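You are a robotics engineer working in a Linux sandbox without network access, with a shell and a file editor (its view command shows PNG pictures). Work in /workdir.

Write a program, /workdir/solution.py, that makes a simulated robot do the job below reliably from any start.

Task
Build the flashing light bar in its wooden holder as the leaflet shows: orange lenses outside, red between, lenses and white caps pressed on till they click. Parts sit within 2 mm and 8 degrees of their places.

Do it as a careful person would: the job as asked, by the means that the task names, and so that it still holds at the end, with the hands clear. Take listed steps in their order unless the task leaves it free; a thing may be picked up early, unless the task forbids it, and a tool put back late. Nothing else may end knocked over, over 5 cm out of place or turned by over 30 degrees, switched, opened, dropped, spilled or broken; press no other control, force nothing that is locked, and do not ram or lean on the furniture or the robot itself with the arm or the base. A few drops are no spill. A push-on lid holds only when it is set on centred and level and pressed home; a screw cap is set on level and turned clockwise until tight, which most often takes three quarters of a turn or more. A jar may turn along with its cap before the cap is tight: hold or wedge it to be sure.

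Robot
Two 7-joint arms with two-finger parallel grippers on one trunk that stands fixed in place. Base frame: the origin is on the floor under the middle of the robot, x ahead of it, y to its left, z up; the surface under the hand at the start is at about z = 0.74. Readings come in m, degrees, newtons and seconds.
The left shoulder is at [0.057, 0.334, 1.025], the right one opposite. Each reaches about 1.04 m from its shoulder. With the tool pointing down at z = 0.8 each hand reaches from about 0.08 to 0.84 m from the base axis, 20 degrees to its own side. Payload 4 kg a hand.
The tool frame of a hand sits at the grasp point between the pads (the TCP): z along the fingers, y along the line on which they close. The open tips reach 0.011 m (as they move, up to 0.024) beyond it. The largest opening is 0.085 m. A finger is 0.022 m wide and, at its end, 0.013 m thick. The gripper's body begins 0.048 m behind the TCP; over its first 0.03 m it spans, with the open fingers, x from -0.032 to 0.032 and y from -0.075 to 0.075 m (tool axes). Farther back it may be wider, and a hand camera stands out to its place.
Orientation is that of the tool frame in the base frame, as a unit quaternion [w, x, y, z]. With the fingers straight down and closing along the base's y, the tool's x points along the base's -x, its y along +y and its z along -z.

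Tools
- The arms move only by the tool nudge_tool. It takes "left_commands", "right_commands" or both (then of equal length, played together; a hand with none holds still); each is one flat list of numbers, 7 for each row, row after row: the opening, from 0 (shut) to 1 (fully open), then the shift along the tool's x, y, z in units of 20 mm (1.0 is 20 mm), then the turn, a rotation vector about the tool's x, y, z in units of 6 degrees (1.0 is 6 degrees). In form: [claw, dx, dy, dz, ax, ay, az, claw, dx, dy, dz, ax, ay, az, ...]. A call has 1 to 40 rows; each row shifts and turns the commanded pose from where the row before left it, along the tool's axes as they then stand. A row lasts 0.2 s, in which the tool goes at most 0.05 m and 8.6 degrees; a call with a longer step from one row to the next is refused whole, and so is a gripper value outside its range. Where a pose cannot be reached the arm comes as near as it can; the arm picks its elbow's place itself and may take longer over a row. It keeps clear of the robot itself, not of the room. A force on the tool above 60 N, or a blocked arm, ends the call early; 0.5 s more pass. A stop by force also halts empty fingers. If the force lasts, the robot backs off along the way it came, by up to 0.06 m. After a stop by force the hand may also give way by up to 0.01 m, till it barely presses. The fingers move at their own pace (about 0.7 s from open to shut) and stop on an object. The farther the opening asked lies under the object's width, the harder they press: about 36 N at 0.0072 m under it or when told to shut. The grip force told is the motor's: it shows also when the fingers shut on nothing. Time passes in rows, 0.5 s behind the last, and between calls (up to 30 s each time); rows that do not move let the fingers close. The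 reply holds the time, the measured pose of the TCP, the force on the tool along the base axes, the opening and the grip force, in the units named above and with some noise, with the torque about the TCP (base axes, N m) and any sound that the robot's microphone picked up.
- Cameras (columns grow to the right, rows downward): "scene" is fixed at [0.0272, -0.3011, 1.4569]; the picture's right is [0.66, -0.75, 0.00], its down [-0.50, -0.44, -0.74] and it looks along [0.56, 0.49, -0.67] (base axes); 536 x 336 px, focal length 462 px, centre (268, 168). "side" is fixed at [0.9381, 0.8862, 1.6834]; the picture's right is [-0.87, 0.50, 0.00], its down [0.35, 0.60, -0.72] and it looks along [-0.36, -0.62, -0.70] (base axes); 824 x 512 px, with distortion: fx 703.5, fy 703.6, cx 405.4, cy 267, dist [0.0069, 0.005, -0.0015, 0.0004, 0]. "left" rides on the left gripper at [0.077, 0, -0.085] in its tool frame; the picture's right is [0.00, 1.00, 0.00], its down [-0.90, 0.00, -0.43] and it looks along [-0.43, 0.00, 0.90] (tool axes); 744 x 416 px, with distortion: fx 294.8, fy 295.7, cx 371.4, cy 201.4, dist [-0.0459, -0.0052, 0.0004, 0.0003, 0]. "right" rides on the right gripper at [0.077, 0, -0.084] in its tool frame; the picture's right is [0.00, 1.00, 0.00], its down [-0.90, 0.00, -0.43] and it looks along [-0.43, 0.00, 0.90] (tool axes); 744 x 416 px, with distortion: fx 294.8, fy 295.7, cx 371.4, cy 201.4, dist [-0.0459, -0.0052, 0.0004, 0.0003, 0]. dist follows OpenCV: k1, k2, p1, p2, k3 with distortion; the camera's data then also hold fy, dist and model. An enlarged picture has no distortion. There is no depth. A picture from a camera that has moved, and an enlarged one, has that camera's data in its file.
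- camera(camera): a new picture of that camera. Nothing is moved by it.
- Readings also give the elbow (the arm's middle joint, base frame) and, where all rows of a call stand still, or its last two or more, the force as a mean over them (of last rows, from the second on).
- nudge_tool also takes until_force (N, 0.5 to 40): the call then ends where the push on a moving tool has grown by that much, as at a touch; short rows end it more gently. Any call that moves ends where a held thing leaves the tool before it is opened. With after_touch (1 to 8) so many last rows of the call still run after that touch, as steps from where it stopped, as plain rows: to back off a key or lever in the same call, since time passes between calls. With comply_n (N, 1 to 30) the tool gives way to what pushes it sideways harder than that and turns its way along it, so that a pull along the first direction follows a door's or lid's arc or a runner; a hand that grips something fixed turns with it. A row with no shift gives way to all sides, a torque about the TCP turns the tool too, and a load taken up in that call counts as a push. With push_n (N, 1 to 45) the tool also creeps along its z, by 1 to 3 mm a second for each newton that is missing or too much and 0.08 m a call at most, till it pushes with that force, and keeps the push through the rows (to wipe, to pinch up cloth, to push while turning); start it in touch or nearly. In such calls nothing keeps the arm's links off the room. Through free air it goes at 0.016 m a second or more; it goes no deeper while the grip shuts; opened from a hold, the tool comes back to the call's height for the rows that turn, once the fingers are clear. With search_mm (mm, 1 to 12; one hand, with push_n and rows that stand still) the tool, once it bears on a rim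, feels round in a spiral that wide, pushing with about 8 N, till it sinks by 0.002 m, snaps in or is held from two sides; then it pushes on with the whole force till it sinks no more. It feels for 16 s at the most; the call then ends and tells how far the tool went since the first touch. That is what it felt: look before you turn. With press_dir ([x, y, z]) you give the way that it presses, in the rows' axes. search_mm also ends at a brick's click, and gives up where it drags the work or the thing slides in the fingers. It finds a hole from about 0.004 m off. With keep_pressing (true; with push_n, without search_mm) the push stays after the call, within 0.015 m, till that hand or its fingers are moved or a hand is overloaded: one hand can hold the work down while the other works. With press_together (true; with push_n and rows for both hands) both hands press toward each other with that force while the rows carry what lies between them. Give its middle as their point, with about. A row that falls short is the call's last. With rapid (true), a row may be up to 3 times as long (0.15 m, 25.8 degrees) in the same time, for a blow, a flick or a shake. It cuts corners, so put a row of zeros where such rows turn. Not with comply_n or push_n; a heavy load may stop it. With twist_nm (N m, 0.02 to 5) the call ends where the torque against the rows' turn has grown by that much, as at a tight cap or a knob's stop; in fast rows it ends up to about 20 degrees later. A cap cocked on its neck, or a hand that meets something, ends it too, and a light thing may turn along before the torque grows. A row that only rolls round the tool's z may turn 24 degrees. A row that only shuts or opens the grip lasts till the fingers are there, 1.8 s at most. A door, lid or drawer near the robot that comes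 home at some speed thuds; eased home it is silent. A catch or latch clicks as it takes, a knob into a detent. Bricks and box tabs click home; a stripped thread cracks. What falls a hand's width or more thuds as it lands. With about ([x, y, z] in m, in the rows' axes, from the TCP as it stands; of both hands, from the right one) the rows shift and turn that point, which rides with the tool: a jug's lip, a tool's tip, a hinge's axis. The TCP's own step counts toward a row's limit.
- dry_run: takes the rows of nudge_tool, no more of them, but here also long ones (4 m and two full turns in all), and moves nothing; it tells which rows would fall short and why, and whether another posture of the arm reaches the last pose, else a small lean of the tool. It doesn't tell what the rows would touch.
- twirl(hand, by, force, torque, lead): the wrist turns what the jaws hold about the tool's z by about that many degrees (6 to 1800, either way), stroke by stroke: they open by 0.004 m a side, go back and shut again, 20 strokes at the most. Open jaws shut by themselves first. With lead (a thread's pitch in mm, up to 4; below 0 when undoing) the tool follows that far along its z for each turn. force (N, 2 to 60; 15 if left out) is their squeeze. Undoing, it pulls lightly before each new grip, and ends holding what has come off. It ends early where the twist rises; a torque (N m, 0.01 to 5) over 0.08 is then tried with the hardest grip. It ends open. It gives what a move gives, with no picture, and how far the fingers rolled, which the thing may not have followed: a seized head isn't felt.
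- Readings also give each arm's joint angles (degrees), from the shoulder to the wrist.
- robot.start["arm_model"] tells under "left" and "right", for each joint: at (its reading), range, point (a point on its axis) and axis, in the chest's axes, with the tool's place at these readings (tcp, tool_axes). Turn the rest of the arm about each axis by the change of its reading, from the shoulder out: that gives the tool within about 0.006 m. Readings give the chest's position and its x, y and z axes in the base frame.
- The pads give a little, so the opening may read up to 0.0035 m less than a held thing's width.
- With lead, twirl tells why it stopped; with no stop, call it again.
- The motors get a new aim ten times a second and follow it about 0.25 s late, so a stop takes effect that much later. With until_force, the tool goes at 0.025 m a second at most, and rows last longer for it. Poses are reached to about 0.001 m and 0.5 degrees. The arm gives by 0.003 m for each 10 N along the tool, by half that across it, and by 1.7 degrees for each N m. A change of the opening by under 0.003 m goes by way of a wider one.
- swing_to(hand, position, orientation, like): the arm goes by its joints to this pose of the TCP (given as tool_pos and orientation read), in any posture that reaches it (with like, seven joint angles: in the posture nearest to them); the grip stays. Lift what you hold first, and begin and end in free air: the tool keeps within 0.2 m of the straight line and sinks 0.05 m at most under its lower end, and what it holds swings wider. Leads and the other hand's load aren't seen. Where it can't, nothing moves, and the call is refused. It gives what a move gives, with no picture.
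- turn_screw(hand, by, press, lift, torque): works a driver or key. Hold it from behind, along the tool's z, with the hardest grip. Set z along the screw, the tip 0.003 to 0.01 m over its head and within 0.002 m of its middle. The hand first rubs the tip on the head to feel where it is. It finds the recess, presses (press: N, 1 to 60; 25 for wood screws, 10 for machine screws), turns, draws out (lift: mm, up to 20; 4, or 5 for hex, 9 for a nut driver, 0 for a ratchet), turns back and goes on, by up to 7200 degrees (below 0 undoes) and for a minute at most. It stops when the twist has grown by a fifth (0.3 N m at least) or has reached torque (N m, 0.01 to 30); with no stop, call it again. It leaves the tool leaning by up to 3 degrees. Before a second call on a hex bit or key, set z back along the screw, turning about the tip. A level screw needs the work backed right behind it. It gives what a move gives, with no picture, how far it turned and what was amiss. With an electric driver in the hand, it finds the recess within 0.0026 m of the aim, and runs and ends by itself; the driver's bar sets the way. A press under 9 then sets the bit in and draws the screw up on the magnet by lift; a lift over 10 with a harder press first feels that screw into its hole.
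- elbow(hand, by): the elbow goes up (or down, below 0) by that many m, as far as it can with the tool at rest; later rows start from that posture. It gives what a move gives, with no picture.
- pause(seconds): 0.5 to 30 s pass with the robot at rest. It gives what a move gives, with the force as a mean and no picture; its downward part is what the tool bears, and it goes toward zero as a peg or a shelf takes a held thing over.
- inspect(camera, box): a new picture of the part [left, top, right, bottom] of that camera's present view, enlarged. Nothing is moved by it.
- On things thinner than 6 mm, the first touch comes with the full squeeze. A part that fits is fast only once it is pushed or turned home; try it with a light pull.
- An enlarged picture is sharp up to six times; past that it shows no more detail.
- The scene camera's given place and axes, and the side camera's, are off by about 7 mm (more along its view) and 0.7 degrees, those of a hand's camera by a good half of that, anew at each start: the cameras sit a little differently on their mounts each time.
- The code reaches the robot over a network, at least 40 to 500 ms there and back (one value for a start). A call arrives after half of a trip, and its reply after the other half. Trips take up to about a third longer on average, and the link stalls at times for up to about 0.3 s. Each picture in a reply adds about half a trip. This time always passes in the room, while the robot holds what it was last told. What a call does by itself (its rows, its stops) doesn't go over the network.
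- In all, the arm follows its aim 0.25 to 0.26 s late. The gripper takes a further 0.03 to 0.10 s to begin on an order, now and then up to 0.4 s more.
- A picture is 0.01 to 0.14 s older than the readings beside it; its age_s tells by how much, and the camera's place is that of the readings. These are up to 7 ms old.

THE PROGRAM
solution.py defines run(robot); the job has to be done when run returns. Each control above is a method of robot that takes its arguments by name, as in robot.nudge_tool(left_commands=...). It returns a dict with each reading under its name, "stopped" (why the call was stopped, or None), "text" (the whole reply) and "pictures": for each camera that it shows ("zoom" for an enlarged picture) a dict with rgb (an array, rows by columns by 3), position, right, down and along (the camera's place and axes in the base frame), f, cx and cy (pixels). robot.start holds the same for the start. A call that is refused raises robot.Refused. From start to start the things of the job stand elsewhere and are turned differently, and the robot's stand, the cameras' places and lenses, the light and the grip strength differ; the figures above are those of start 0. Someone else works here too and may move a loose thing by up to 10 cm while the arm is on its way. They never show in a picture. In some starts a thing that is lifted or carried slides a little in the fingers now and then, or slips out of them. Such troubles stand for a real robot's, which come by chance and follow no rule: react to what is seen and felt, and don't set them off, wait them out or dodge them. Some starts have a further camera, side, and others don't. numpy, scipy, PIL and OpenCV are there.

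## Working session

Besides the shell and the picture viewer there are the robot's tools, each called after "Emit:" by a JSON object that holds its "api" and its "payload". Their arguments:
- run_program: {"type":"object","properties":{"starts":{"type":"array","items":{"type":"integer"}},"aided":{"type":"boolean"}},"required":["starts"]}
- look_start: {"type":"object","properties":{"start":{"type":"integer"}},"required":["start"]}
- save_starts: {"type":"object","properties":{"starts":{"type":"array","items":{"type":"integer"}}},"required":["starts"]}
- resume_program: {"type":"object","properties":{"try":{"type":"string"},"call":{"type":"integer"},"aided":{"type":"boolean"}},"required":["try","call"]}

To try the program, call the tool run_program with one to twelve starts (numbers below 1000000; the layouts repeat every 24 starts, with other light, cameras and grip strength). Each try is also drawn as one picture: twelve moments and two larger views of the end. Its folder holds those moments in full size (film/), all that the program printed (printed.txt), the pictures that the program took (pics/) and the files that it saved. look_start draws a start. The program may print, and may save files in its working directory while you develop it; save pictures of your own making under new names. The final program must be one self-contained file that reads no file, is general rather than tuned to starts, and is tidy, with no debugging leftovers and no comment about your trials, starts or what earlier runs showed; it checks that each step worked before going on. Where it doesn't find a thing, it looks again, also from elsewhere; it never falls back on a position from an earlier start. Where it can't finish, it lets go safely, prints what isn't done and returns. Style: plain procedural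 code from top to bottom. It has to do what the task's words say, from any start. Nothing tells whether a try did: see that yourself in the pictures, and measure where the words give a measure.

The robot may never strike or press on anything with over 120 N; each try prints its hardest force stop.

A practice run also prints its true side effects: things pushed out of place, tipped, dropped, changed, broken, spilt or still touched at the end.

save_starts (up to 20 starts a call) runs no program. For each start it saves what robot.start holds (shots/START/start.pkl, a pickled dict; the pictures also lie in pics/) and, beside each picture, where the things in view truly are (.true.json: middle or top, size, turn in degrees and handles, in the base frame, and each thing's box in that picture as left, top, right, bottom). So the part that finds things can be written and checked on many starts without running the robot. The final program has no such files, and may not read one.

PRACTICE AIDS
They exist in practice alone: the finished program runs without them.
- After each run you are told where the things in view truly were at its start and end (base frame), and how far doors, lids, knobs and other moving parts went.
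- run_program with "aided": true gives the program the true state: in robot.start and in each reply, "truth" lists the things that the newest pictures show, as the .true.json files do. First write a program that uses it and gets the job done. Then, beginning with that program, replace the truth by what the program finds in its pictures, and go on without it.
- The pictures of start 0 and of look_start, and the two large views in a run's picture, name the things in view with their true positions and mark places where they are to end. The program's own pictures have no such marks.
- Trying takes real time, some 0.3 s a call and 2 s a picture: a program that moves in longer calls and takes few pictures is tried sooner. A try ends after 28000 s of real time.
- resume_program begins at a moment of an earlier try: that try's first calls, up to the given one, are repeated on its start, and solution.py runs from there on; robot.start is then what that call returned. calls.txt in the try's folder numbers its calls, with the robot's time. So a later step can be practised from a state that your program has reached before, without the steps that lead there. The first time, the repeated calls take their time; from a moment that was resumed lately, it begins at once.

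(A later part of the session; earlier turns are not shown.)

```bash
cd /workdir; cat src/10_base.py src/20_outline.py
```

```text
"""Builds the flashing light bar: flasher boards, front cover, post caps, lenses.

Each hand first calibrates its camera on the wooden holder. Every part is then looked at from just
above, gripped, looked at again in the fingers, and set in by touch. A part that lies askew, too far
away or too close to something is first set down on free mat and gripped anew.
"""
import contextlib
import functools
import itertools

import cv2
import numpy as np
from scipy.ndimage import gaussian_filter1d, map_coordinates
from scipy.spatial.transform import Rotation
from scipy.special import ndtr

MM = 0.001
UP = np.array([0.0, 0.0, 1.0])
TABLE = 0.74
CARRY = TABLE + 0.085          # TCP height at which the fingers and their load clear the work
SIDE = {"left": 1, "right": -1}
FULL_OPENING = 85 * MM
ROW_UNITS = np.repeat([20 * MM, np.radians(6)], 3)
REACH = 0.72                   # shoulder to wrist, with the elbow still a little bent
YAW_RANGE = (-20, 280)         # of the left hand; the right one's is its mirror image
TOUCH = 4                      # N

arms = {}                      # what is known of each arm: its build, its camera, what it holds
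now = {}                       # the newest readings
work = {}                      # the holder, the rest beside it, and where other things stand
parts = []                     # the parts that have been seen


class Trouble(Exception):
    """A step did not work as planned."""


# ---------------------------------------------------------------- frames

def rotation(vector):
    return cv2.Rodrigues(np.array(vector, float))[0]


def turn(axis, degrees):
    return rotation(np.radians(degrees) * np.asarray(axis))


def heading(degrees):
    return np.array([np.cos(np.radians(degrees)), np.sin(np.radians(degrees)), 0.0])


def bearing(vector):
    return np.degrees(np.arctan2(vector[1], vector[0]))


def wrap(degrees):
    return (degrees + 180) % 360 - 180


def frame(position, axes=np.eye(3)):
    pose = np.eye(4)
    pose[:3, :3], pose[:3, 3] = axes, position
    return pose


def shifted(pose, shift):
    return frame(pose[:3, 3] + shift, pose[:3, :3])


def above(pose, mm):
    return shifted(pose, UP * mm * MM)


def ahead(pose, length):
    return shifted(pose, pose[:3, 2] * length)


def nudged(pose, change):
    """The pose moved by six numbers along and about its own axes (m, radians)."""
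    return pose @ frame(change[:3], rotation(change[3:6]))


def change_between(start, end):
    change = np.linalg.inv(start) @ end
    return np.append(change[:3, 3], Rotation.from_matrix(change[:3, :3]).as_rotvec())


def apply(pose, points):
    return np.asarray(points) @ pose[:3, :3].T + pose[:3, 3]


def distance(a, b, axes=3):
    return np.linalg.norm(a[:axes, 3] - b[:axes, 3])


def gap_to(points, point):
    return np.linalg.norm(points - point, axis=1).min()


def angle_between(a, b):
    return np.degrees(np.linalg.norm(change_between(a, b)[3:]))


def tilt_of(pose):
    return np.degrees(np.arccos(np.clip(pose[2, 2], -1, 1)))


def fingers_down(yaw, lean=0):
    """Tool axes with the fingers down, or leaning toward the heading yaw, which the camera faces."""
    return turn(UP, yaw) @ turn([0, 1, 0], 180 - lean)


# ---------------------------------------------------------------- the arms

def note(reply):
    now.update(reply, heard=reply.get("heard"))
    now["clicked"] = now.get("clicked") or "snap" in str(reply.get("heard"))
    return reply


def other_hand(hand):
    return "left" if hand == "right" else "right"


def tool_pose(hand):
    w, x, y, z = now[hand + "_orientation"]
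    return frame(now[hand + "_tool_pos"], Rotation.from_quat([x, y, z, w]).as_matrix())


def opening(hand):
    return now[hand + "_grip_width"]


def tip_reach(width):
    """How far the finger tips stand beyond the TCP at an opening."""
    return np.interp(width / MM, [0, 21, 34, 48, 64, 85], [24.2, 24.2, 23.2, 21.2, 17.8, 11]) * MM


def set_up_arms(robot):
    note(robot.start)
    chest = frame(now["chest position"], np.array(now["chest axes"]).T)
    for hand in SIDE:
        model = robot.start["arm_model"][hand]
        picture = robot.start["pictures"][hand]
        arms[hand] = {
            "shoulder": apply(chest, model["point"][1]),
            "length": np.linalg.norm(np.subtract(model["tcp"], model["point"][5])),
            "width": FULL_OPENING, "load": None, "parked": False,
            "lens": picture, "fix": np.zeros(6),
            "mount": np.linalg.inv(tool_pose(hand)) @ make_view(picture)["pose"],
        }


def stretch(hand, position, axes):
    wrist = position - axes[:3, 2] * arms[hand]["length"]
    return np.linalg.norm(wrist - arms[hand]["shoulder"], axis=-1)


def wrist_yaw(hand, axes):
    """The tool's yaw, counted along the way that this wrist can turn."""
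    level = np.cross(axes[:3, 1], UP) if abs(axes[2, 1]) < abs(axes[2, 0]) else -axes[:3, 0]
    low = sum(YAW_RANGE) / 2 - 180
    return SIDE[hand] * ((SIDE[hand] * bearing(level) - low) % 360 + low)


def can_reach(hand, position, axes):
    """Whether the hand can work at that position (or those), and hover over it."""
    turnable = YAW_RANGE[0] <= SIDE[hand] * wrist_yaw(hand, axes) <= YAW_RANGE[1]
    return turnable & (np.maximum(stretch(hand, position, axes), stretch(hand, position + UP * 0.06, axes)) < REACH)


def path(hand, start, goal, step):
    """Poses from start to goal; the wrist turns the way that it can."""
    yaws = wrist_yaw(hand, start), wrist_yaw(hand, goal)
    leans = [Rotation.from_matrix(pose[:3, :3] @ fingers_down(yaw).T).as_rotvec()
             for pose, yaw in zip((start, goal), yaws)]
    swing = abs(yaws[1] - yaws[0]) + np.degrees(np.linalg.norm(leans[1] - leans[0]))
    count = int(max(distance(start, goal) / step, swing / 7.5)) + 1
    return [frame(start[:3, 3] + (goal[:3, 3] - start[:3, 3]) * t,
                  rotation(leans[0] + (leans[1] - leans[0]) * t) @ fingers_down(yaws[0] + (yaws[1] - yaws[0]) * t))
            for t in np.arange(1, count + 1) / count]


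def play(robot, hand, poses, **options):
    """Sends the poses as rows, counted from where the hand is."""
    for first in range(0, len(poses), 40):
        steps = [tool_pose(hand)] + poses[first:first + 40]
        rows = [[arms[hand]["width"] / FULL_OPENING, *change_between(a, b).round(6) / ROW_UNITS]
                for a, b in zip(steps, steps[1:])]
        if note(robot.nudge_tool(**{hand + "_commands": np.ravel(rows).tolist()}, **options))["stopped"]:
            break


def move(robot, hand, *goals, step=40 * MM, **options):
    poses = [tool_pose(hand)]
    for goal in goals:
        poses += path(hand, poses[-1], goal, step)
    play(robot, hand, poses[1:], **options)


def feel_toward(robot, hand, *goals, step=5 * MM):
    """Moves slowly by the goals, or till a touch; tells how far the hand is from the last, along its fingers."""
    move(robot, hand, *goals, step=step, until_force=TOUCH)
    return change_between(tool_pose(hand), goals[-1])[2]


def set_fingers(robot, hand, width):
    arms[hand]["width"] = float(np.clip(width, 0, FULL_OPENING))
    play(robot, hand, [tool_pose(hand)])


def raised(pose, height=CARRY):
    return shifted(pose, UP * max(height - pose[2, 3], 0))


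def check_load(hand):
    load = arms[hand]["load"]
    if load and opening(hand) < max(load["width"] / 2, arms[hand]["width"] + 0.7 * MM):
        arms[hand]["load"] = None
        forget(load["part"])
        work["lost at"] = tool_pose(hand)[:3, 3]
        raise Trouble(f"the {load['part']['name']} slipped out of the fingers")


def travel(robot, hand, goal, height=CARRY):
    """Goes up, across and down to the goal, with the other hand out of the way."""
    park(robot, other_hand(hand))
    arms[hand]["parked"] = False
    start, end = raised(tool_pose(hand), height), raised(goal, height)
    move(robot, hand, start, start, end, end, goal, goal)
    check_load(hand)
    if distance(tool_pose(hand), goal) > 12 * MM or angle_between(tool_pose(hand), goal) > 3:
        park(robot, hand)
        raise Trouble(f"the {hand} arm fell short of a pose")


def park(robot, hand, swing=False):
    """Takes the hand to its own side; by a swing, into a posture that leaves the wrist free to turn."""
    arm = arms[hand]
    if arm["parked"]:
        return
    goal = frame(arm["shoulder"] + [0.36, SIDE[hand] * 0.08, -0.02], fingers_down(SIDE[hand] * 60))
    x, y, z, w = Rotation.from_matrix(goal[:3, :3]).as_quat()
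    if not swing:
        move(robot, hand, raised(tool_pose(hand), CARRY + 0.06), goal)
    try:
        note(robot.swing_to(hand=hand, position=goal[:3, 3].tolist(), orientation=[w, x, y, z],
                            like=[-25, 15, -20, 105, 5, 60, 100]))
    except robot.Refused:
        move(robot, hand, goal)
    arm["parked"] = True


# ---------------------------------------------------------------- cameras

def make_view(picture):
    axes = np.stack([picture["right"], picture["down"], picture["along"]], axis=1)
    told = frame(picture["position"], Rotation.from_matrix(axes).as_matrix())
    return dict(picture, told=told, pose=told)


def project(view, points, pose=None):
    """Pixel places (column, row) of points in the base frame."""
    pose = view["pose"] if pose is None else pose
    local = (np.asarray(points) - pose[:3, 3]) @ pose[:3, :3]
    depth = np.maximum(local[..., 2], 1e-3)
    x, y = local[..., 0] / depth, local[..., 1] / depth
    if "dist" in view:
        k1, k2, p1, p2, k3 = view["dist"]
        r2 = np.minimum(x * x + y * y, 3.0)
        k = 1 + r2 * (k1 + r2 * (k2 + r2 * k3))
        x, y = (x * k + 2 * p1 * x * y + p2 * (r2 + 2 * x * x),
                y * k + 2 * p2 * x * y + p1 * (r2 + 2 * y * y))
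    return np.stack([view["f"] * x + view["cx"] - 0.5,
                     view.get("fy", view["f"]) * y + view["cy"] - 0.5], axis=-1)


def look(robot, hand, points=None, margin=10):
    """A picture of the hand's camera, enlarged on the points if any are given."""
    arm = arms[hand]
    if points is None:
        picture = note(robot.camera(camera=hand))["pictures"][hand]
    else:
        pixels = project(arm["lens"], points, nudged(tool_pose(hand) @ arm["mount"], arm["fix"]))
        size = np.array(arm["lens"]["rgb"].shape[1::-1])
        span = size * np.clip(max((np.ptp(pixels, axis=0) + 2 * margin) / size), 1 / 6, 0.85)
        corner = np.clip((pixels.min(0) + pixels.max(0) - span) / 2, 0, size - span)
        box = [int(v) for v in (*corner, *(corner + span))]
        picture = note(robot.inspect(camera=hand, box=box))["pictures"]["zoom"]
    carried = tool_pose(hand) @ arm["mount"]
    return dict(make_view(picture), carried=carried, pose=nudged(carried, arm["fix"]),
                tool=tool_pose(hand), opening=opening(hand))


def view_from(robot, hand, target, yaw, away, lean=0):
    """Takes the camera to where it sees the target from that far away, clear of the fingers."""
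    across = heading(bearing(target - arms[hand]["shoulder"]) - 90)
    sight = arms[hand]["mount"][:3, 3] + away * np.array([-0.26, 0, 0.966])
    for degrees in range(lean, 60, 2):
        axes = turn(across, degrees) @ fingers_down(SIDE[hand] * yaw)
        if stretch(hand, target - axes @ sight, axes) < REACH:
            break
    travel(robot, hand, frame(target - axes @ sight, axes))


# ---------------------------------------------------------------- outlines in pictures

def warm(rgb):
    return (rgb[..., 0] - rgb[..., 2]) / (rgb[..., 0] + rgb[..., 2] + 16)


def cool(rgb):
    return -warm(rgb)


def colourful(rgb):
    return np.ptp(rgb, axis=-1) / (rgb.max(-1) + rgb.min(-1) + 16)


def dark(rgb):
    return -0.6 * np.log(rgb.max(-1) + 24)


def black(rgb):
    """Dark and without colour; shadows on the mat, however deep, don't count."""
    return dark(np.maximum(rgb, 110)) - colourful(rgb)


def white(rgb):
    return -dark(rgb) - 1.5 * colourful(rgb)


def block(length, width, low, high, x=0, y=0):
    """Corners of a box, from its measures in mm."""
    return np.array([[x + i * length / 2, y + j * width / 2, z] for i in (-1, 1) for j in (-1, 1)
                     for z in (low, high)]) * MM


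def lathe(*rings):
    """Corners of a round thing, from (diameter, height) pairs in mm."""
    return np.array([heading(angle) * diameter / 2 + UP * z for diameter, z in rings
                     for angle in range(0, 360, 10)]) * MM


def finger_corners(width, side):
    """Corners of one finger in the tool's frame, from its tip up to its knuckle."""
    levels = ((0, 11, 0, 13), (18, 11, 0, 15), (36, 12, 0, 22), (56, 18, -4, 36))
    return np.array([[x * half * MM, side * (width / 2 + y * MM), tip_reach(width) - back * MM]
                     for back, half, *faces in levels for x in (-1, 1) for y in faces])


def hidden(view):
    """The part of a hand camera's picture that the fingers cover."""
    if "hidden" not in view:
        view["hidden"] = np.zeros(view["rgb"].shape[:2], np.float32)
        for side in (-1, 1) if "tool" in view else ():
            corners = finger_corners(view["opening"], side)
            hull = cv2.convexHull(project(view, apply(view["tool"], corners)).astype(np.int32))
            cv2.fillConvexPoly(view["hidden"], hull, 1)
            cv2.polylines(view["hidden"], [hull], True, 1, int(view["f"] / 30))
    return view["hidden"]


def sample(image, pixels):
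    return map_coordinates(image, [pixels[..., 1], pixels[..., 0]], order=1, cval=np.nan)


def channel(view, tone):
    if tone not in view:
        view[tone] = tone(view["rgb"].astype(np.float32))
        view[tone][hidden(view) > 0] = np.nan
    return view[tone]


def silhouette(view, pose, corners, count=120):
    """Points along a convex thing's outline as the camera sees it, and their outward directions."""
    local = apply(np.linalg.inv(view["pose"]) @ pose, corners)
    flat = (local[:, :2] / np.maximum(local[:, 2:], 1e-3)).astype(np.float32)
    ring = cv2.convexHull(flat * 1000, returnPoints=False)[:, 0]
    ring = corners[np.append(ring, ring[0])]
    steps = np.diff(ring, axis=0)
    run = np.append(0, np.cumsum(np.linalg.norm(steps, axis=1)))
    places = (np.arange(count) + 0.5) / count * run[-1]
    side = np.searchsorted(run, places) - 1
    points = ring[side] + steps[side] * ((places - run[side]) / np.diff(run)[side])[:, None]
    outward = np.cross(steps[side], points - apply(np.linalg.inv(pose), view["pose"][:3, 3]))
    return points, outward / np.linalg.norm(outward, axis=1, keepdims=True)


def find_edges(view, pose, corners, tone, span):
    """Searches across the outline for the step in tone: outline points, planes seen, share seen."""
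    points, outward = silhouette(view, pose, corners)
    eye = apply(np.linalg.inv(pose), view["pose"][:3, 3])
    along = np.cross(points - eye, outward)
    along /= np.linalg.norm(along, axis=1, keepdims=True)
    offsets, spacing = np.linspace(-span, span, 49, retstep=True)
    lines = points[:, None] + outward[:, None] * offsets[:, None]
    profiles = np.mean([sample(channel(view, tone), project(view, apply(pose, lines + along[:, None] * d)))
                        for d in np.linspace(-0.6, 0.6, 5) * MM], axis=0)
    blur = max(np.linalg.norm(eye) / view["f"] / spacing, 1.5)
    steps = -gaussian_filter1d(profiles, blur, axis=1, order=1) * blur * 2.5
    visible = np.isfinite(steps).all(axis=1)
    steps[~visible] = 0
    peak = np.clip(steps.argmax(axis=1), 1, len(offsets) - 2)
    before, best, after = (steps[np.arange(len(peak)), peak + i] for i in (-1, 0, 1))
    found = (best > 0.05) & (best >= before) & (best >= after)
    offset = offsets[peak] + spacing / 2 * (before - after) / np.minimum(before - 2 * best + after, -1e-9)
    planes = np.cross(along, points + outward * offset[:, None] - eye) @ pose[:3, :3].T @ view["pose"][:3, :3]
    planes /= np.linalg.norm(planes, axis=1, keepdims=True)
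    return points[found], planes[found], visible.sum()


def edge_misses(camera, pose, edges):
    """How far, in mm, the outline points lie from the planes in which they were seen."""
    points, planes, _ = edges
    return (apply(np.linalg.inv(camera) @ pose, points) * planes).sum(axis=1) / MM


def solve(misses, change, rounds=8):
    """The change, in units of its expected size, that best removes the misses; big ones count little."""
    unit = np.eye(len(change))
    for _ in range(rounds):
        values = misses(change)
        slopes = np.array([misses(change + 0.004 * nudge) - values for nudge in unit]) / 0.004
        weighted = slopes / (1 + values ** 2)
        step = np.linalg.solve(weighted @ slopes.T + unit, weighted @ values + change)
        change = min((change - step * size for size in (0.5, 1, 2, 4)),
                     key=lambda x: x @ x + np.log1p(misses(x) ** 2).sum())
        if abs(step).max() < 0.004:
            break
    return change


def in_units(freedom):
    return np.append(np.multiply(freedom[:3], MM), np.radians(freedom[3:]))


def fit_outline(views, pose, corners, tone, freedom, span):
    """Moves the pose till its outline fits; freedom is how far off it may be (mm, degrees)."""
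    units, change = in_units(freedom), np.zeros(6)

    def misses(x):
        return np.concatenate([edge_misses(view["pose"], nudged(pose, x * units), edges) for view, edges in seen])
    for reach in (span, (span + 2) / 2, 2, 2):
        seen = [(view, find_edges(view, nudged(pose, change * units), corners, tone, reach * MM)) for view in views]
        change = solve(lambda x: misses(x) * 5 / reach, change)
    visible = sum(edges[2] for view, edges in seen)
    return nudged(pose, change * units), (abs(misses(change)) < 0.6).sum() / max(visible, 90)
```

```bash
cd /workdir; cat src/30_finding.py src/40_stock.py
```

```text
# ---------------------------------------------------------------- the things and how they are found

POCKETS = (-72, -24, 24, 72)   # along the bar, in mm like all measures of the things
POSTS = (-104, 104)
ROUND = ("cap", "lens")
HOLDER = block(255.2, 80.4, 1.2, 6.9)
PLATE = block(225.2, 52.2, 9.2, 12.8)
SHAPES = {
    "rest": block(230, 40, 0, 3),
    "flasher": block(34, 21, 0, 6),
    "cover": block(225.2, 52, 0.4, 14.9),
    "cap": lathe((15, 0), (15, 11), (9, 14.1)),
    "lens": lathe((30, 0), (38.5, 4), (38.5, 14.5), (32.4, 16.5), (8, 20)),
}
OUTLINES = {kind: [shape] for kind, shape in SHAPES.items()}
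OUTLINES["cover"] = [block(225.2, 51.6, 15.6, 15.6), block(225.2, 52, 0.4, 15.6)]   # its sides may mirror the mat
LOOKS = {                      # the tone that it has most of, at least how much, and the grid of the search in mm
    "cover": (black, -3.1, 4), "cap": (white, 2.75, 1), "lens": (warm, 0.55, 2), "rest": (white, 2.85, 4),
}
OVERTURNED = turn([1, 0, 0], 180)
ROUND_ATTITUDES = [np.eye(3), OVERTURNED] + [turn(heading(way), 90) for way in range(0, 360, 45)]
FALLEN_ATTITUDES = {"cap": ROUND_ATTITUDES, "lens": ROUND_ATTITUDES, "cover": [turn([1, 0, 0], tilt) for tilt in (0, 16, -16)]}
COIN_CELL = lathe((19, 0), (19, 2))
CHIP = np.array([-3.55, -1.15, 5.5]) * MM
BOARD_MARKS = (                # middle, size, turn, height over the board, darkness
    *((-14.53, 2.6 - 2.1 * i, 1.4, 1.4, 0, 0, 0.7) for i in range(4)),
    *((11.62, 2.65 - 2.1 * i, 1.4, 1.4, 0, 0, 0.7) for i in range(4)),
    *((-9.37 + 1.9 * i, 3.57, 1.4, 1.4, 0, 0, 0.7) for i in range(4)),
    *((1.82 + 1.9 * i, 3.43, 1.4, 1.4, 0, 0, 0.7) for i in range(2)),
    *((3.3 + 1.9 * i, -7.88, 1.4, 1.4, 0, 0, 0.7) for i in range(3)),
    *((x, y, 1.5, 1.5, 0, 0, 0.35) for x, y in ((-13.45, -5.95), (3, 8), (10.5, -1), (1.4, -7.7), (9.4, -7.8))),
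    *((x, y, 0.7, 0.7, 0, 0, 0.6) for x, y in ((0, 2), (2, 2), (6, 2), (0, -2), (-8, -4), (14, -4))),
    *((15.15, y, 1.9, 3.8, 0, 0, 0.25) for y in (4.2, -0.6, -5.35)),
    *((15.15, y, 1.2, 2.9, 0, 0.5, -0.25) for y in (4.2, -0.6, -5.35)),
    (-11.5, -1.35, 1.2, 2.6, 0, 0.2, 0.6), (3.4, 0.6, 1.2, 2.6, 0, 0.2, 0.6), (5.65, -4.35, 1.3, 2.7, 0, 0.3, 0.45),
    (10.2, 7.35, 2.4, 1.5, 30, 0.5, 1.1), (7.55, 5.2, 2.4, 1.5, 30, 0.5, 1.1), (-8.55, -7.25, 3.2, 1.7, 30, 0.5, 1.1),
    (-3.55, -1.15, 4.5, 7.4, 0, 0.3, 0.35), (-3.55, -1.15, 5.6, 4.2, 0, 0.7, 1.0),
)
BOARD_ATTITUDES = np.array([turn(heading(way), tilt) @ turn(UP, yaw) for yaw in range(0, 360, 12)
                            for tilt, ways in ((0, 1), (22, 6), (44, 10)) for way in np.arange(ways) * 360 / ways])


def lowest(kind, pose):
    return apply(pose, SHAPES[kind])[:, 2].min()


def centre(kind, pose):
    return apply(pose, UP * SHAPES[kind][:, 2].max() / 2)


def on_grid(view, image, xs, ys, z):
    """The image as seen from above on a level plane; rows run along x."""
    points = np.stack(np.broadcast_arrays(xs[:, None], ys[None, :], z), axis=-1)
    return sample(image, project(view, points))


def disc(radius):
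    return cv2.getStructuringElement(cv2.MORPH_ELLIPSE, (2 * radius + 1,) * 2)


def matches(view, tone, layers, middle, half, pixel, yaws=(0,), least=0.5):
    """Poses, best first, at which the picture seen from above looks like the layers' footprints."""
    outer = layers[0][0]
    rim = int(min(outer[:, 1].max() * 0.7, 12 * MM) / pixel)
    radius = int(np.linalg.norm(outer[:, :2], axis=1).max() / pixel) + rim + 1
    xs, ys = (middle[i] + pixel * np.arange(-int(half[i] / pixel) - radius, half[i] / pixel + radius) for i in (0, 1))
    image = on_grid(view, cv2.GaussianBlur(channel(view, tone), (0, 0), 1.0), xs, ys, middle[2] + outer[:, 2].mean())
    known, image = np.float32(np.isfinite(image)), np.nan_to_num(image)
    scores = []
    for yaw in yaws:
        pattern = np.zeros((2 * radius + 1,) * 2, np.float32)
        for corners, value in layers:
            flat = np.round((corners @ turn(UP, yaw).T)[:, 1::-1] / pixel + radius).astype(np.int32)
            cv2.fillConvexPoly(pattern, cv2.convexHull(flat), value)
        weight = cv2.dilate(np.float32(pattern > 0), disc(rim + 1))
        weight /= weight.sum()
        share = np.maximum(cv2.filter2D(known, -1, weight), 0.1)
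        i, ii, p, pp, ip = (cv2.filter2D(a, -1, weight * b) / share for a, b in (
            (image, 1), (image ** 2, 1), (known, pattern), (known, pattern ** 2), (image, pattern)))
        scores.append((ip - i * p) / np.sqrt((abs(ii - i * i) + 0.002) * (abs(pp - p * p) + 0.002)) * share ** 0.4)
    best = np.max(scores, axis=0)
    peaks = np.argwhere((best > least) & (best == cv2.dilate(best, disc(rim + 1))))
    peaks = [(i, j) for i, j in peaks if radius <= i < len(xs) - radius and radius <= j < len(ys) - radius]
    return [frame([xs[i], ys[j], middle[2]], turn(UP, yaws[np.argmax([score[i, j] for score in scores])]))
            for i, j in sorted(peaks, key=lambda peak: -best[peak])[:60]]


def band_pass(image, blur):
    return np.tanh((cv2.GaussianBlur(image, (0, 0), blur) - cv2.GaussianBlur(image, (0, 0), 2.5 * blur)) / 0.15)


@functools.cache
def board_print(blur):
    """Points on a flasher's face, and the detail that a picture with that blur (mm) shows there."""
    x, y = np.meshgrid(np.arange(-17, 17, 0.1), np.arange(-10, 10, 0.1))
    darkness, z = np.zeros_like(x), np.zeros_like(x)
    for cx, cy, length, width, angle, height, strength in BOARD_MARKS:
        local = ((x - cx) + 1j * (y - cy)) * np.exp(-1j * np.radians(angle))
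        outside = np.maximum(abs(local.real) - length / 2, abs(local.imag) - width / 2)
        darkness[outside < 0] = strength
        z[outside < 0.6 + height] = height
        if length == 1.4:
            darkness[outside < -0.3] = -0.2
    step = (slice(None, None, round(10 * blur)),) * 2
    x, y, z, detail = x[step], y[step], z[step], band_pass(darkness, 10 * blur)[step]
    keep = (abs(x) < 16.4 - blur) & (abs(y) < 9.3 - blur) & (abs(x) + abs(y) < 22.5 - blur)
    keep &= ~((y > 5.2 - blur) & (x < 1.6))                      # the metal parts there glare
    if blur < 0.4:                                               # only the flat print is exact
        keep &= (z == 0) & (abs(detail) > 0.15)
    detail = detail[keep] - detail[keep].mean()
    return np.stack([x, y, z + 4.8], axis=-1)[keep] * MM, detail / np.linalg.norm(detail)


def pixels_per_mm(view, pose):
    return view["f"] * MM / distance(view["pose"], pose)


def print_misses(view, pose, blur):
    """A function that tells, for poses near this one, how the picture differs from the board's print."""
    points, detail = board_print(blur)
    key = max(round(blur * pixels_per_mm(view, pose) * 2) / 2, 0.5)
    if key not in view:
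        view[key] = band_pass(-np.log(view["rgb"].astype(np.float32).mean(-1) + 10), key)

    def misses(poses):
        world = points @ np.swapaxes(poses[..., :3, :3], -1, -2) + poses[..., None, :3, 3]
        seen = np.nan_to_num(sample(view[key], project(view, world)))
        seen -= seen.mean(axis=-1, keepdims=True)
        return seen / (np.linalg.norm(seen, axis=-1, keepdims=True) + 1e-6) - detail
    return misses


def fit_print(view, pose, freedom, blurs):
    """Moves a flasher's pose till its print fits; gives the pose and the correlation."""
    units, change = in_units(freedom), np.zeros(6)
    for blur in blurs:
        misses = print_misses(view, pose, blur)
        change = solve(lambda x: misses(nudged(pose, x * units)) * 20, change)
    fitted = nudged(pose, change * units)
    return fitted, 1 - (print_misses(view, pose, max(blurs[-1], 0.5))(fitted) ** 2).sum() / 2


def flasher_at(view, chip):
    """The best pose for a flasher whose chip may show at this point, and how well it fits."""
    poses = np.tile(np.eye(4), (len(BOARD_ATTITUDES), 1, 1))
    poses[:, :3, :3], poses[:, :3, 3] = BOARD_ATTITUDES, chip - BOARD_ATTITUDES @ CHIP
    scores = 1 - (print_misses(view, poses[0], 1.0)(poses) ** 2).sum(axis=1) / 2
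    best = [i for i in np.argsort(-scores)[:5] if scores[i] > 0.53]
    rough = [fit_print(view, poses[i], (4, 4, 8, 25, 25, 15), (1.0,)) for i in best]
    fine = [fit_print(view, pose, (3, 3, 8, 15, 15, 8), (0.5, 0.25)) for pose, score in rough if score > 0.65]
    return max(fine, key=lambda fit: fit[1], default=(poses[0], 0))


def face_up(view, kind, pose):
    """Whether the upper face of a round part is its top: a lens's has rings, a cap's has no hole."""
    z = SHAPES[kind][:, 2].max() / MM * (pose[2, 2] > 0)
    rings = np.array([lathe((diameter, z - diameter / 10 * (pose[2, 2] > 0))) for diameter in np.arange(0, 24, 0.5)])
    shades = sample(np.log(view["rgb"].mean(-1) + 10), project(view, apply(pose, rings)))
    if kind == "cap":
        return np.median(shades[:8]) > np.median(shades[20]) - 0.3
    return np.median(np.std(gaussian_filter1d(shades, 1, axis=0) - gaussian_filter1d(shades, 6, axis=0), axis=0)) > 0.02


def fit_lying(view, kind, place, outline, attitude, loose):
    """Fits the outline of a thing that has this attitude at a place of the table, or loosely so anywhere above it."""
    tone, least, pixel = LOOKS[kind]
    body, span = SHAPES[kind] @ attitude.T, 2 + 2 * pixel
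    inner = frame(-(body.max(0) + body.min(0)) / 2, attitude)
    pose = shifted(place, UP * np.ptp(body[:, 2]) / 2)
    sight = view["pose"][:3, 3] - pose[:3, 3]
    pose = shifted(pose, sight / sight[2] * 12 * MM * loose)
    freedom = (10, 10, 12, 20, 20, 20) if loose else (span, span, 0.3, 0.2, 0.2, 4 + 16 * (attitude[2, 2] < 0.5))
    pose, score = fit_outline([view], pose, apply(inner, outline), tone, freedom, span)
    inside = sample(channel(view, tone), project(view, apply(pose, apply(inner, OUTLINES[kind][0]) * 0.8)))
    low = lowest(kind, pose @ inner) - place[2, 3]
    return pose @ inner, score * ((inside > least).mean() >= 0.5 and -6 * MM < low < 42 * MM)


def thing_at(view, kind, place, fallen):
    """The best pose for a thing that may show at this place, and how well it fits."""
    fits, ways, attitudes = [(place, 0)], [False], FALLEN_ATTITUDES[kind] if fallen else [np.eye(3)]
    if fallen and gap_to(obstacles(kinds=["cover"]), place[:3, 3]) < SHAPES[kind][:, 0].max() + 12 * MM:
        ways.append(True)
    for loose, attitude, outline in itertools.product(ways, attitudes, OUTLINES[kind]):
        pose, score = fit_lying(view, kind, place, outline, attitude, loose)
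        if kind not in ROUND or abs(pose[2, 2]) < 0.7 or face_up(view, kind, pose) == (pose[2, 2] > 0):
            fits.append((pose, score - 0.08 * loose - 0.04 * (abs(pose[2, 2]) < 0.7 or outline is not OUTLINES[kind][0])))
        if fits[-1][1] > 0.92:
            break
    return max(fits, key=lambda fit: fit[1])


def flasher_backs(view, middle, half):
    """Poses and scores of flashers that lie face down, on the table or the holder: a dark cell between two pale ends."""
    for level in (middle, middle + UP * 18 * MM):
        for place in matches(view, white, [(SHAPES["flasher"], 1), (COIN_CELL, 0)], level, half, MM, range(0, 180, 6), 0.35):
            rough = above(place @ frame([0, 0, 0], OVERTURNED), 6)
            pose, score = fit_outline([view], rough, block(34, 21, 3.6, 4.8), white, (4, 4, 0.1, 0, 0, 8), 4)
            *ends, cell = (np.median(sample(channel(view, white), project(view, apply(pose, points)))) for points in (
                block(3, 8, 3.6, 3.6, -13.5), block(3, 8, 3.6, 3.6, 13.5), COIN_CELL * 0.75))
            if score > 0.48 and min(ends) > max(cell + 0.2, 2.8):
                yield pose, score * 0.66


def find(view, kind, middle, half, fallen=False):
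    """Poses and scores of the things of that kind that stand in the view about a point, or have fallen there."""
    if kind == "flasher":
        chips = matches(view, dark, [(lathe((6, CHIP[2] / MM)), 1)], middle, half, 0.7 * MM)
        fits = [fit for fit in (flasher_at(view, chip[:3, 3] + UP * CHIP[2]) for chip in chips) if fit[1] > 0.66]
        return sorted(fits + (list(flasher_backs(view, middle, half)) if fallen else []), key=lambda fit: -fit[1])
    tone, least, pixel = LOOKS[kind]
    corners, fits = OUTLINES[kind][0], []
    yaws, likeness = [0] if kind in ROUND else range(-180, 0, 6), 0.35 if fallen and kind == "cover" else 0.5
    layers = [(corners, 1)] + [(lathe((31, 0)) + [x * MM, 0, 0], 0) for x in POCKETS if kind == "cover"]
    for place in matches(view, tone, layers, middle, half, pixel * MM, yaws, likeness):
        inside = sample(channel(view, tone), project(view, apply(place, corners * [0.8, 0.8, 0] + corners.max(0) * UP * 0.8)))
        if (inside > least).mean() >= 0.4 and all(distance(place, other) > 12 * MM for other, _ in fits):
            fit = thing_at(view, kind, place, fallen)
            if fit[1] > (0.58 if fallen and kind != "cap" else 0.7):
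                fits.append(fit)
    return sorted(fits, key=lambda fit: -fit[1])


def name_of(view, kind, pose):
    if kind != "lens":
        return kind
    pixels = project(view, centre(kind, pose) + lathe((8, 4), (16, 4)))
    red, green = (np.nanmedian(sample(view["rgb"][..., i].astype(np.float32), pixels)) for i in (0, 1))
    return "orange lens" if green > 0.35 * red else "red lens"


def holder_in(view, middle, half):
    """The holder's rough pose, with its x axis toward the right of one who reads the leaflet, or None."""
    found = matches(view, warm, [(HOLDER, 1), (PLATE, 0.35)], middle, half, 6 * MM, range(-180, 0, 6), 0.6)
    return found[0] if found else None


def calibrate(views, holder, source, height_freedom):
    """Finds how the camera sits on the hand and where the holder is, from views of the holder."""
    units = np.append(in_units((5, 5, 5, 0.5, 0.5, 0.5)), in_units((10, 10, height_freedom, 0, 0, 3)))
    change = np.zeros(12)

    def misses(x):
        fix, pose = nudged(np.eye(4), (x * units)[:6]), nudged(holder, (x * units)[6:])
        return np.concatenate([edge_misses(view[source] @ fix, pose, edges) for view, edges in seen])
    for reach in (16, 10, 6, 3, 2, 2):
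        fix, pose = (change * units)[:6], nudged(holder, (change * units)[6:])
        for view in views:
            view["pose"] = nudged(view[source], fix)
        seen = [(view, find_edges(view, pose, corners, tone, reach * MM))
                for view in views for corners, tone in ((HOLDER, warm), (PLATE, cool))[:1 + (reach < 5)]]
        change = solve(lambda x: misses(x) * 5 / reach, change)
    score = (abs(misses(change)) < 0.6).sum() / max(sum(edges[2] for view, edges in seen), 400)
    return (change * units)[:6], nudged(holder, (change * units)[6:]), score


# ---------------------------------------------------------------- what lies where

STEPS = (                      # the leaflet's order: each part's name, place along the bar and height
    [("flasher", x, 14) for x in POCKETS],
    [("cover", 0, 14)],
    [("cap", x, 30) for x in POSTS],
    [(colour + " lens", x, 24.3) for colour, x in zip(("orange", "red", "red", "orange"), POCKETS)],
)
KINDS = ("cover", "lens", "cap", "flasher")
TILES = {"right": ((0.1, -0.11), (-0.1, -0.11)), "left": ((-0.1, 0.19), (0.1, 0.19))}
TILE = (0.125, 0.19)           # half the sides of the patch that is searched in a wide view, and of that about a seat
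NEAR = (0.008, 0.008)
CALIBRATION_VIEWS = (          # the hand's yaw, the point looked at along and across the bar, the distance, the lean
    (250, 50, 0, 0.22, 0), (180, 0, 25, 0.15, 0), (90, -50, 0, 0.22, 0), (0, 0, -25, 0.15, 0), (10, 0, 0, 0.21, 28),
)
CELL = 2 * MM                  # of the map of the table, which has the holder in its middle
MAP_HALF = 250


def slab(length, width, *heights, x=0, y=0):
    """Points all over level rectangles, from measures in mm."""
    xs, ys = (np.linspace(-size / 2, size / 2, int(size / 2) + 2) for size in (length, width))
    return np.stack(np.meshgrid(xs + x, ys + y, heights), axis=-1).reshape(-1, 3) * MM


SURFACES = {
    "holder": np.vstack([
        slab(256, 80, 8), slab(226, 52, 14),
        *(slab(*size, x=x) for x in POSTS for size in ((38, 73, 13), (6, 6, 38))),
        *(slab(2.5, 27, 22, x=x + end) for x in POCKETS for end in (-19, 19)),
        *(slab(8, 2.5, 22, x=x + end, y=y) for x in POCKETS for end in (-16, 16) for y in (-12.3, 12.3))]),
    "rest": np.vstack([slab(230, 40, 3), slab(206, 12, 12)]),
    "flasher": slab(34, 21, 2, 4.8),
    "cover": slab(226, 52, 0, 16),
    "cap": np.vstack([SHAPES["cap"], lathe((15, 4), (15, 8))]),
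    "lens": np.vstack([SHAPES["lens"], lathe((38.5, 9), (22, 19))]),
}


def middle_of_work():
    return work["holder"][:3, 3]


def on_table(point):
    return np.append(point[:2], middle_of_work()[2])


def loose_parts():
    return [part for part in parts if not part.get("seat")]


def on_the_mat(part):
    return tilt_of(part["pose"]) < 5 and part["pose"][2, 3] < TABLE + 6 * MM


def laid_flat(kind, pose):
    return frame(on_table(centre(kind, pose)), turn(UP, bearing(pose[:, 1]) - 90))


def obstacles(skipped=None, kinds=KINDS):
    """Points on everything known that a hand could meet."""
    things = [("holder", work["holder"])] + [("rest", pose) for pose, _ in work["rests"][:1]]
    things += [(part["kind"], part["pose"]) for part in parts if part is not skipped and part["kind"] in kinds]
    return np.vstack([apply(pose, SURFACES[kind]) for kind, pose in things])


def cells(points):
    index = np.clip(np.round((points - middle_of_work())[..., :2] / CELL) + MAP_HALF, 0, 2 * MAP_HALF).astype(int)
    return index[..., 0], index[..., 1]


def covered(points, margin):
    area = np.zeros((2 * MAP_HALF + 1,) * 2, np.uint8)
    area[cells(points)] = 1
    return cv2.dilate(area, disc(round(margin / CELL))) > 0


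def matlike(rgb):
    return (rgb[..., 1:].max(-1) - rgb[..., 0]) / (rgb.sum(-1) + 30)


def bare_mat(view):
    """The map of where the view shows bare mat."""
    x, y, z = middle_of_work()
    span = CELL * np.arange(-MAP_HALF, MAP_HALF + 1)
    return on_grid(view, cv2.blur(channel(view, matlike), (3, 3)), x + span, y + span, z) > 0.06


def clutter():
    """Where unknown things stand, or the mats end."""
    return cv2.morphologyEx(np.uint8(~work["bare"]), cv2.MORPH_OPEN, disc(4)) > 0


def settled(view, pose):
    """A flasher's pose with what the table tells about it, if it lies on the table."""
    sight = pose[:3, 3] - view["pose"][:3, 3]
    level = frame(apply(pose, [0, 0, 5 * MM]) - UP * 5 * MM, turn(UP, bearing(pose[:, 0])))
    pose = level if tilt_of(pose) < 5 else pose
    gap = lowest("flasher", pose) - middle_of_work()[2]
    return shifted(pose, sight * gap / -sight[2]) if gap < 1.6 * MM else pose


def belongs(kind, pose, fallen):
    """Whether a thing seen can be a part: it lies on the table or on something known, and is no look-alike."""
    point = centre(kind, pose)
    grounded = lowest(kind, pose) < middle_of_work()[2] + (5 if kind == "flasher" else 12) * MM
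    borne = gap_to(obstacles(kinds=KINDS[:3]), point) < 15 * MM + SHAPES[kind][:, 2].max() / 2
    over = obstacles(kinds=["cover"]) - point
    buried = kind in ROUND and over[np.linalg.norm(over[:, :2], axis=1) < 3 * MM, 2].max(initial=0) > 4 * MM
    foreign = fallen and kind != "lens" and tilt_of(pose) > 45 and clutter()[cells(point)]
    return point[0] < middle_of_work()[0] + 0.25 and (grounded or borne) and not (buried or foreign)


def take_stock(view, kind, middle, half, fallen=False):
    """Brings the list of loose parts of a kind up to date for what the view shows about a point."""
    seen = []
    for pose, score in find(view, kind, middle, half, fallen):
        pose = settled(view, pose) if kind == "flasher" else pose
        taken = [part for part in parts if part.get("seat") and part["kind"] == kind] + seen
        if not belongs(kind, pose, fallen) or any(same_place(kind, pose, part["pose"]) for part in taken):
            continue
        known = [part for part in loose_parts() if part["kind"] == kind and same_place(kind, pose, part["pose"])]
        part = known[0] if known else {"kind": kind, "failed": [], "laid": [], "score": 0}
        score *= pixels_per_mm(view, pose)
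        if known and distance(pose, part["pose"]) > 6 * MM:
            part.update(failed=[], score=0)
        if score > part["score"] or half != TILE:
            part.update(name=name_of(view, kind, pose), pose=pose, score=score)
        if not known:
            parts.append(part)
        seen.append(part)
    return seen


def same_place(kind, a, b):
    return np.linalg.norm((centre(kind, a) - centre(kind, b))[:2]) < (0.12 if kind == "cover" else 1.8 * SHAPES[kind][:, 1].max())


def forget(part):
    parts[:] = [other for other in parts if other is not part]


def survey(robot, hand, target, yaw=0):
    view_from(robot, hand, target, yaw, 0.3)
    return look(robot, hand, target + block(230, 360, 0, 0), 0)


def find_holder(robot):
    """The holder's rough pose, from the pictures of the start or else from views all over the table."""
    for picture in robot.start["pictures"].values():
        yield holder_in(make_view(picture), np.array([0.6, 0, TABLE]), (0.3, 0.5))
    for hand in SIDE:
        for x in (0.6, 0.45):
            target = np.array([x, SIDE[hand] * 0.15, TABLE])
            view_from(robot, hand, target, 0, 0.35)
            yield holder_in(look(robot, hand), target, (0.25, 0.35))


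def learn_holder(robot, hand, rough):
    """Looks at the holder from all sides, to learn where it is and how the camera sits on the hand."""
    views = []
    for yaw, along, across, away, lean in CALIBRATION_VIEWS:
        view_from(robot, hand, apply(rough, np.array([SIDE[hand] * along, across, 10]) * MM), yaw, away, lean)
        views.append(look(robot, hand, apply(rough, block(280, 104, 0, 14))))
    holder = calibrate(views, rough, "told", 2)[1]               # the told camera poses give the height best,
    fix, holder, score = calibrate(views, holder, "carried", 0)  # those from the arm's readings the place
    if score > 0.7:
        arms[hand]["fix"] = fix
        work["holder"] = nudged(holder, change_between(holder, work.get("holder", holder)) / 2)
    return score > 0.7


def get_to_know(robot):
    """Calibrates both hands on the holder, and lists the parts around it."""
    if not any(rough is not None and learn_holder(robot, "right", rough) for rough in find_holder(robot)):
        raise Trouble("the wooden holder was not found")
    views = []
    for hand, tiles in TILES.items():
        if hand == "left" and not any(learn_holder(robot, hand, work["holder"]) for _ in range(2)):
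            raise Trouble("the left camera could not be calibrated")
        views += [(survey(robot, hand, target), target) for target in (middle_of_work() + [x, y, 0] for x, y in tiles)]
    work["rests"] = sorted((fit for view, target in views for fit in find(view, "rest", target, TILE)), key=lambda fit: -fit[1])
    for kind, (view, target) in itertools.product(KINDS, views):
        take_stock(view, kind, target, TILE)
    work["bare"] = covered(obstacles(), 10 * MM) | np.any([bare_mat(view) for view, _ in views], axis=0)


def search(robot, kind, found):
    """Looks for missing parts till found() holds: where one was last, then all around the holder."""
    spots = [work.pop("lost at")] if "lost at" in work else []
    spots += [middle_of_work() + [x, y, 0] for tiles in TILES.values() for x, y in tiles]
    spots += [middle_of_work() + [x, y, 0] for x in (-0.08, 0.1) for y in (-0.25, 0.3)]
    for yaw, spot in itertools.product((0, 180, 90), spots):
        if not found():
            view = survey(robot, "left" if spot[1] > 0 else "right", on_table(spot), yaw)
            take_stock(view, kind, on_table(spot), TILE, fallen=True)
```

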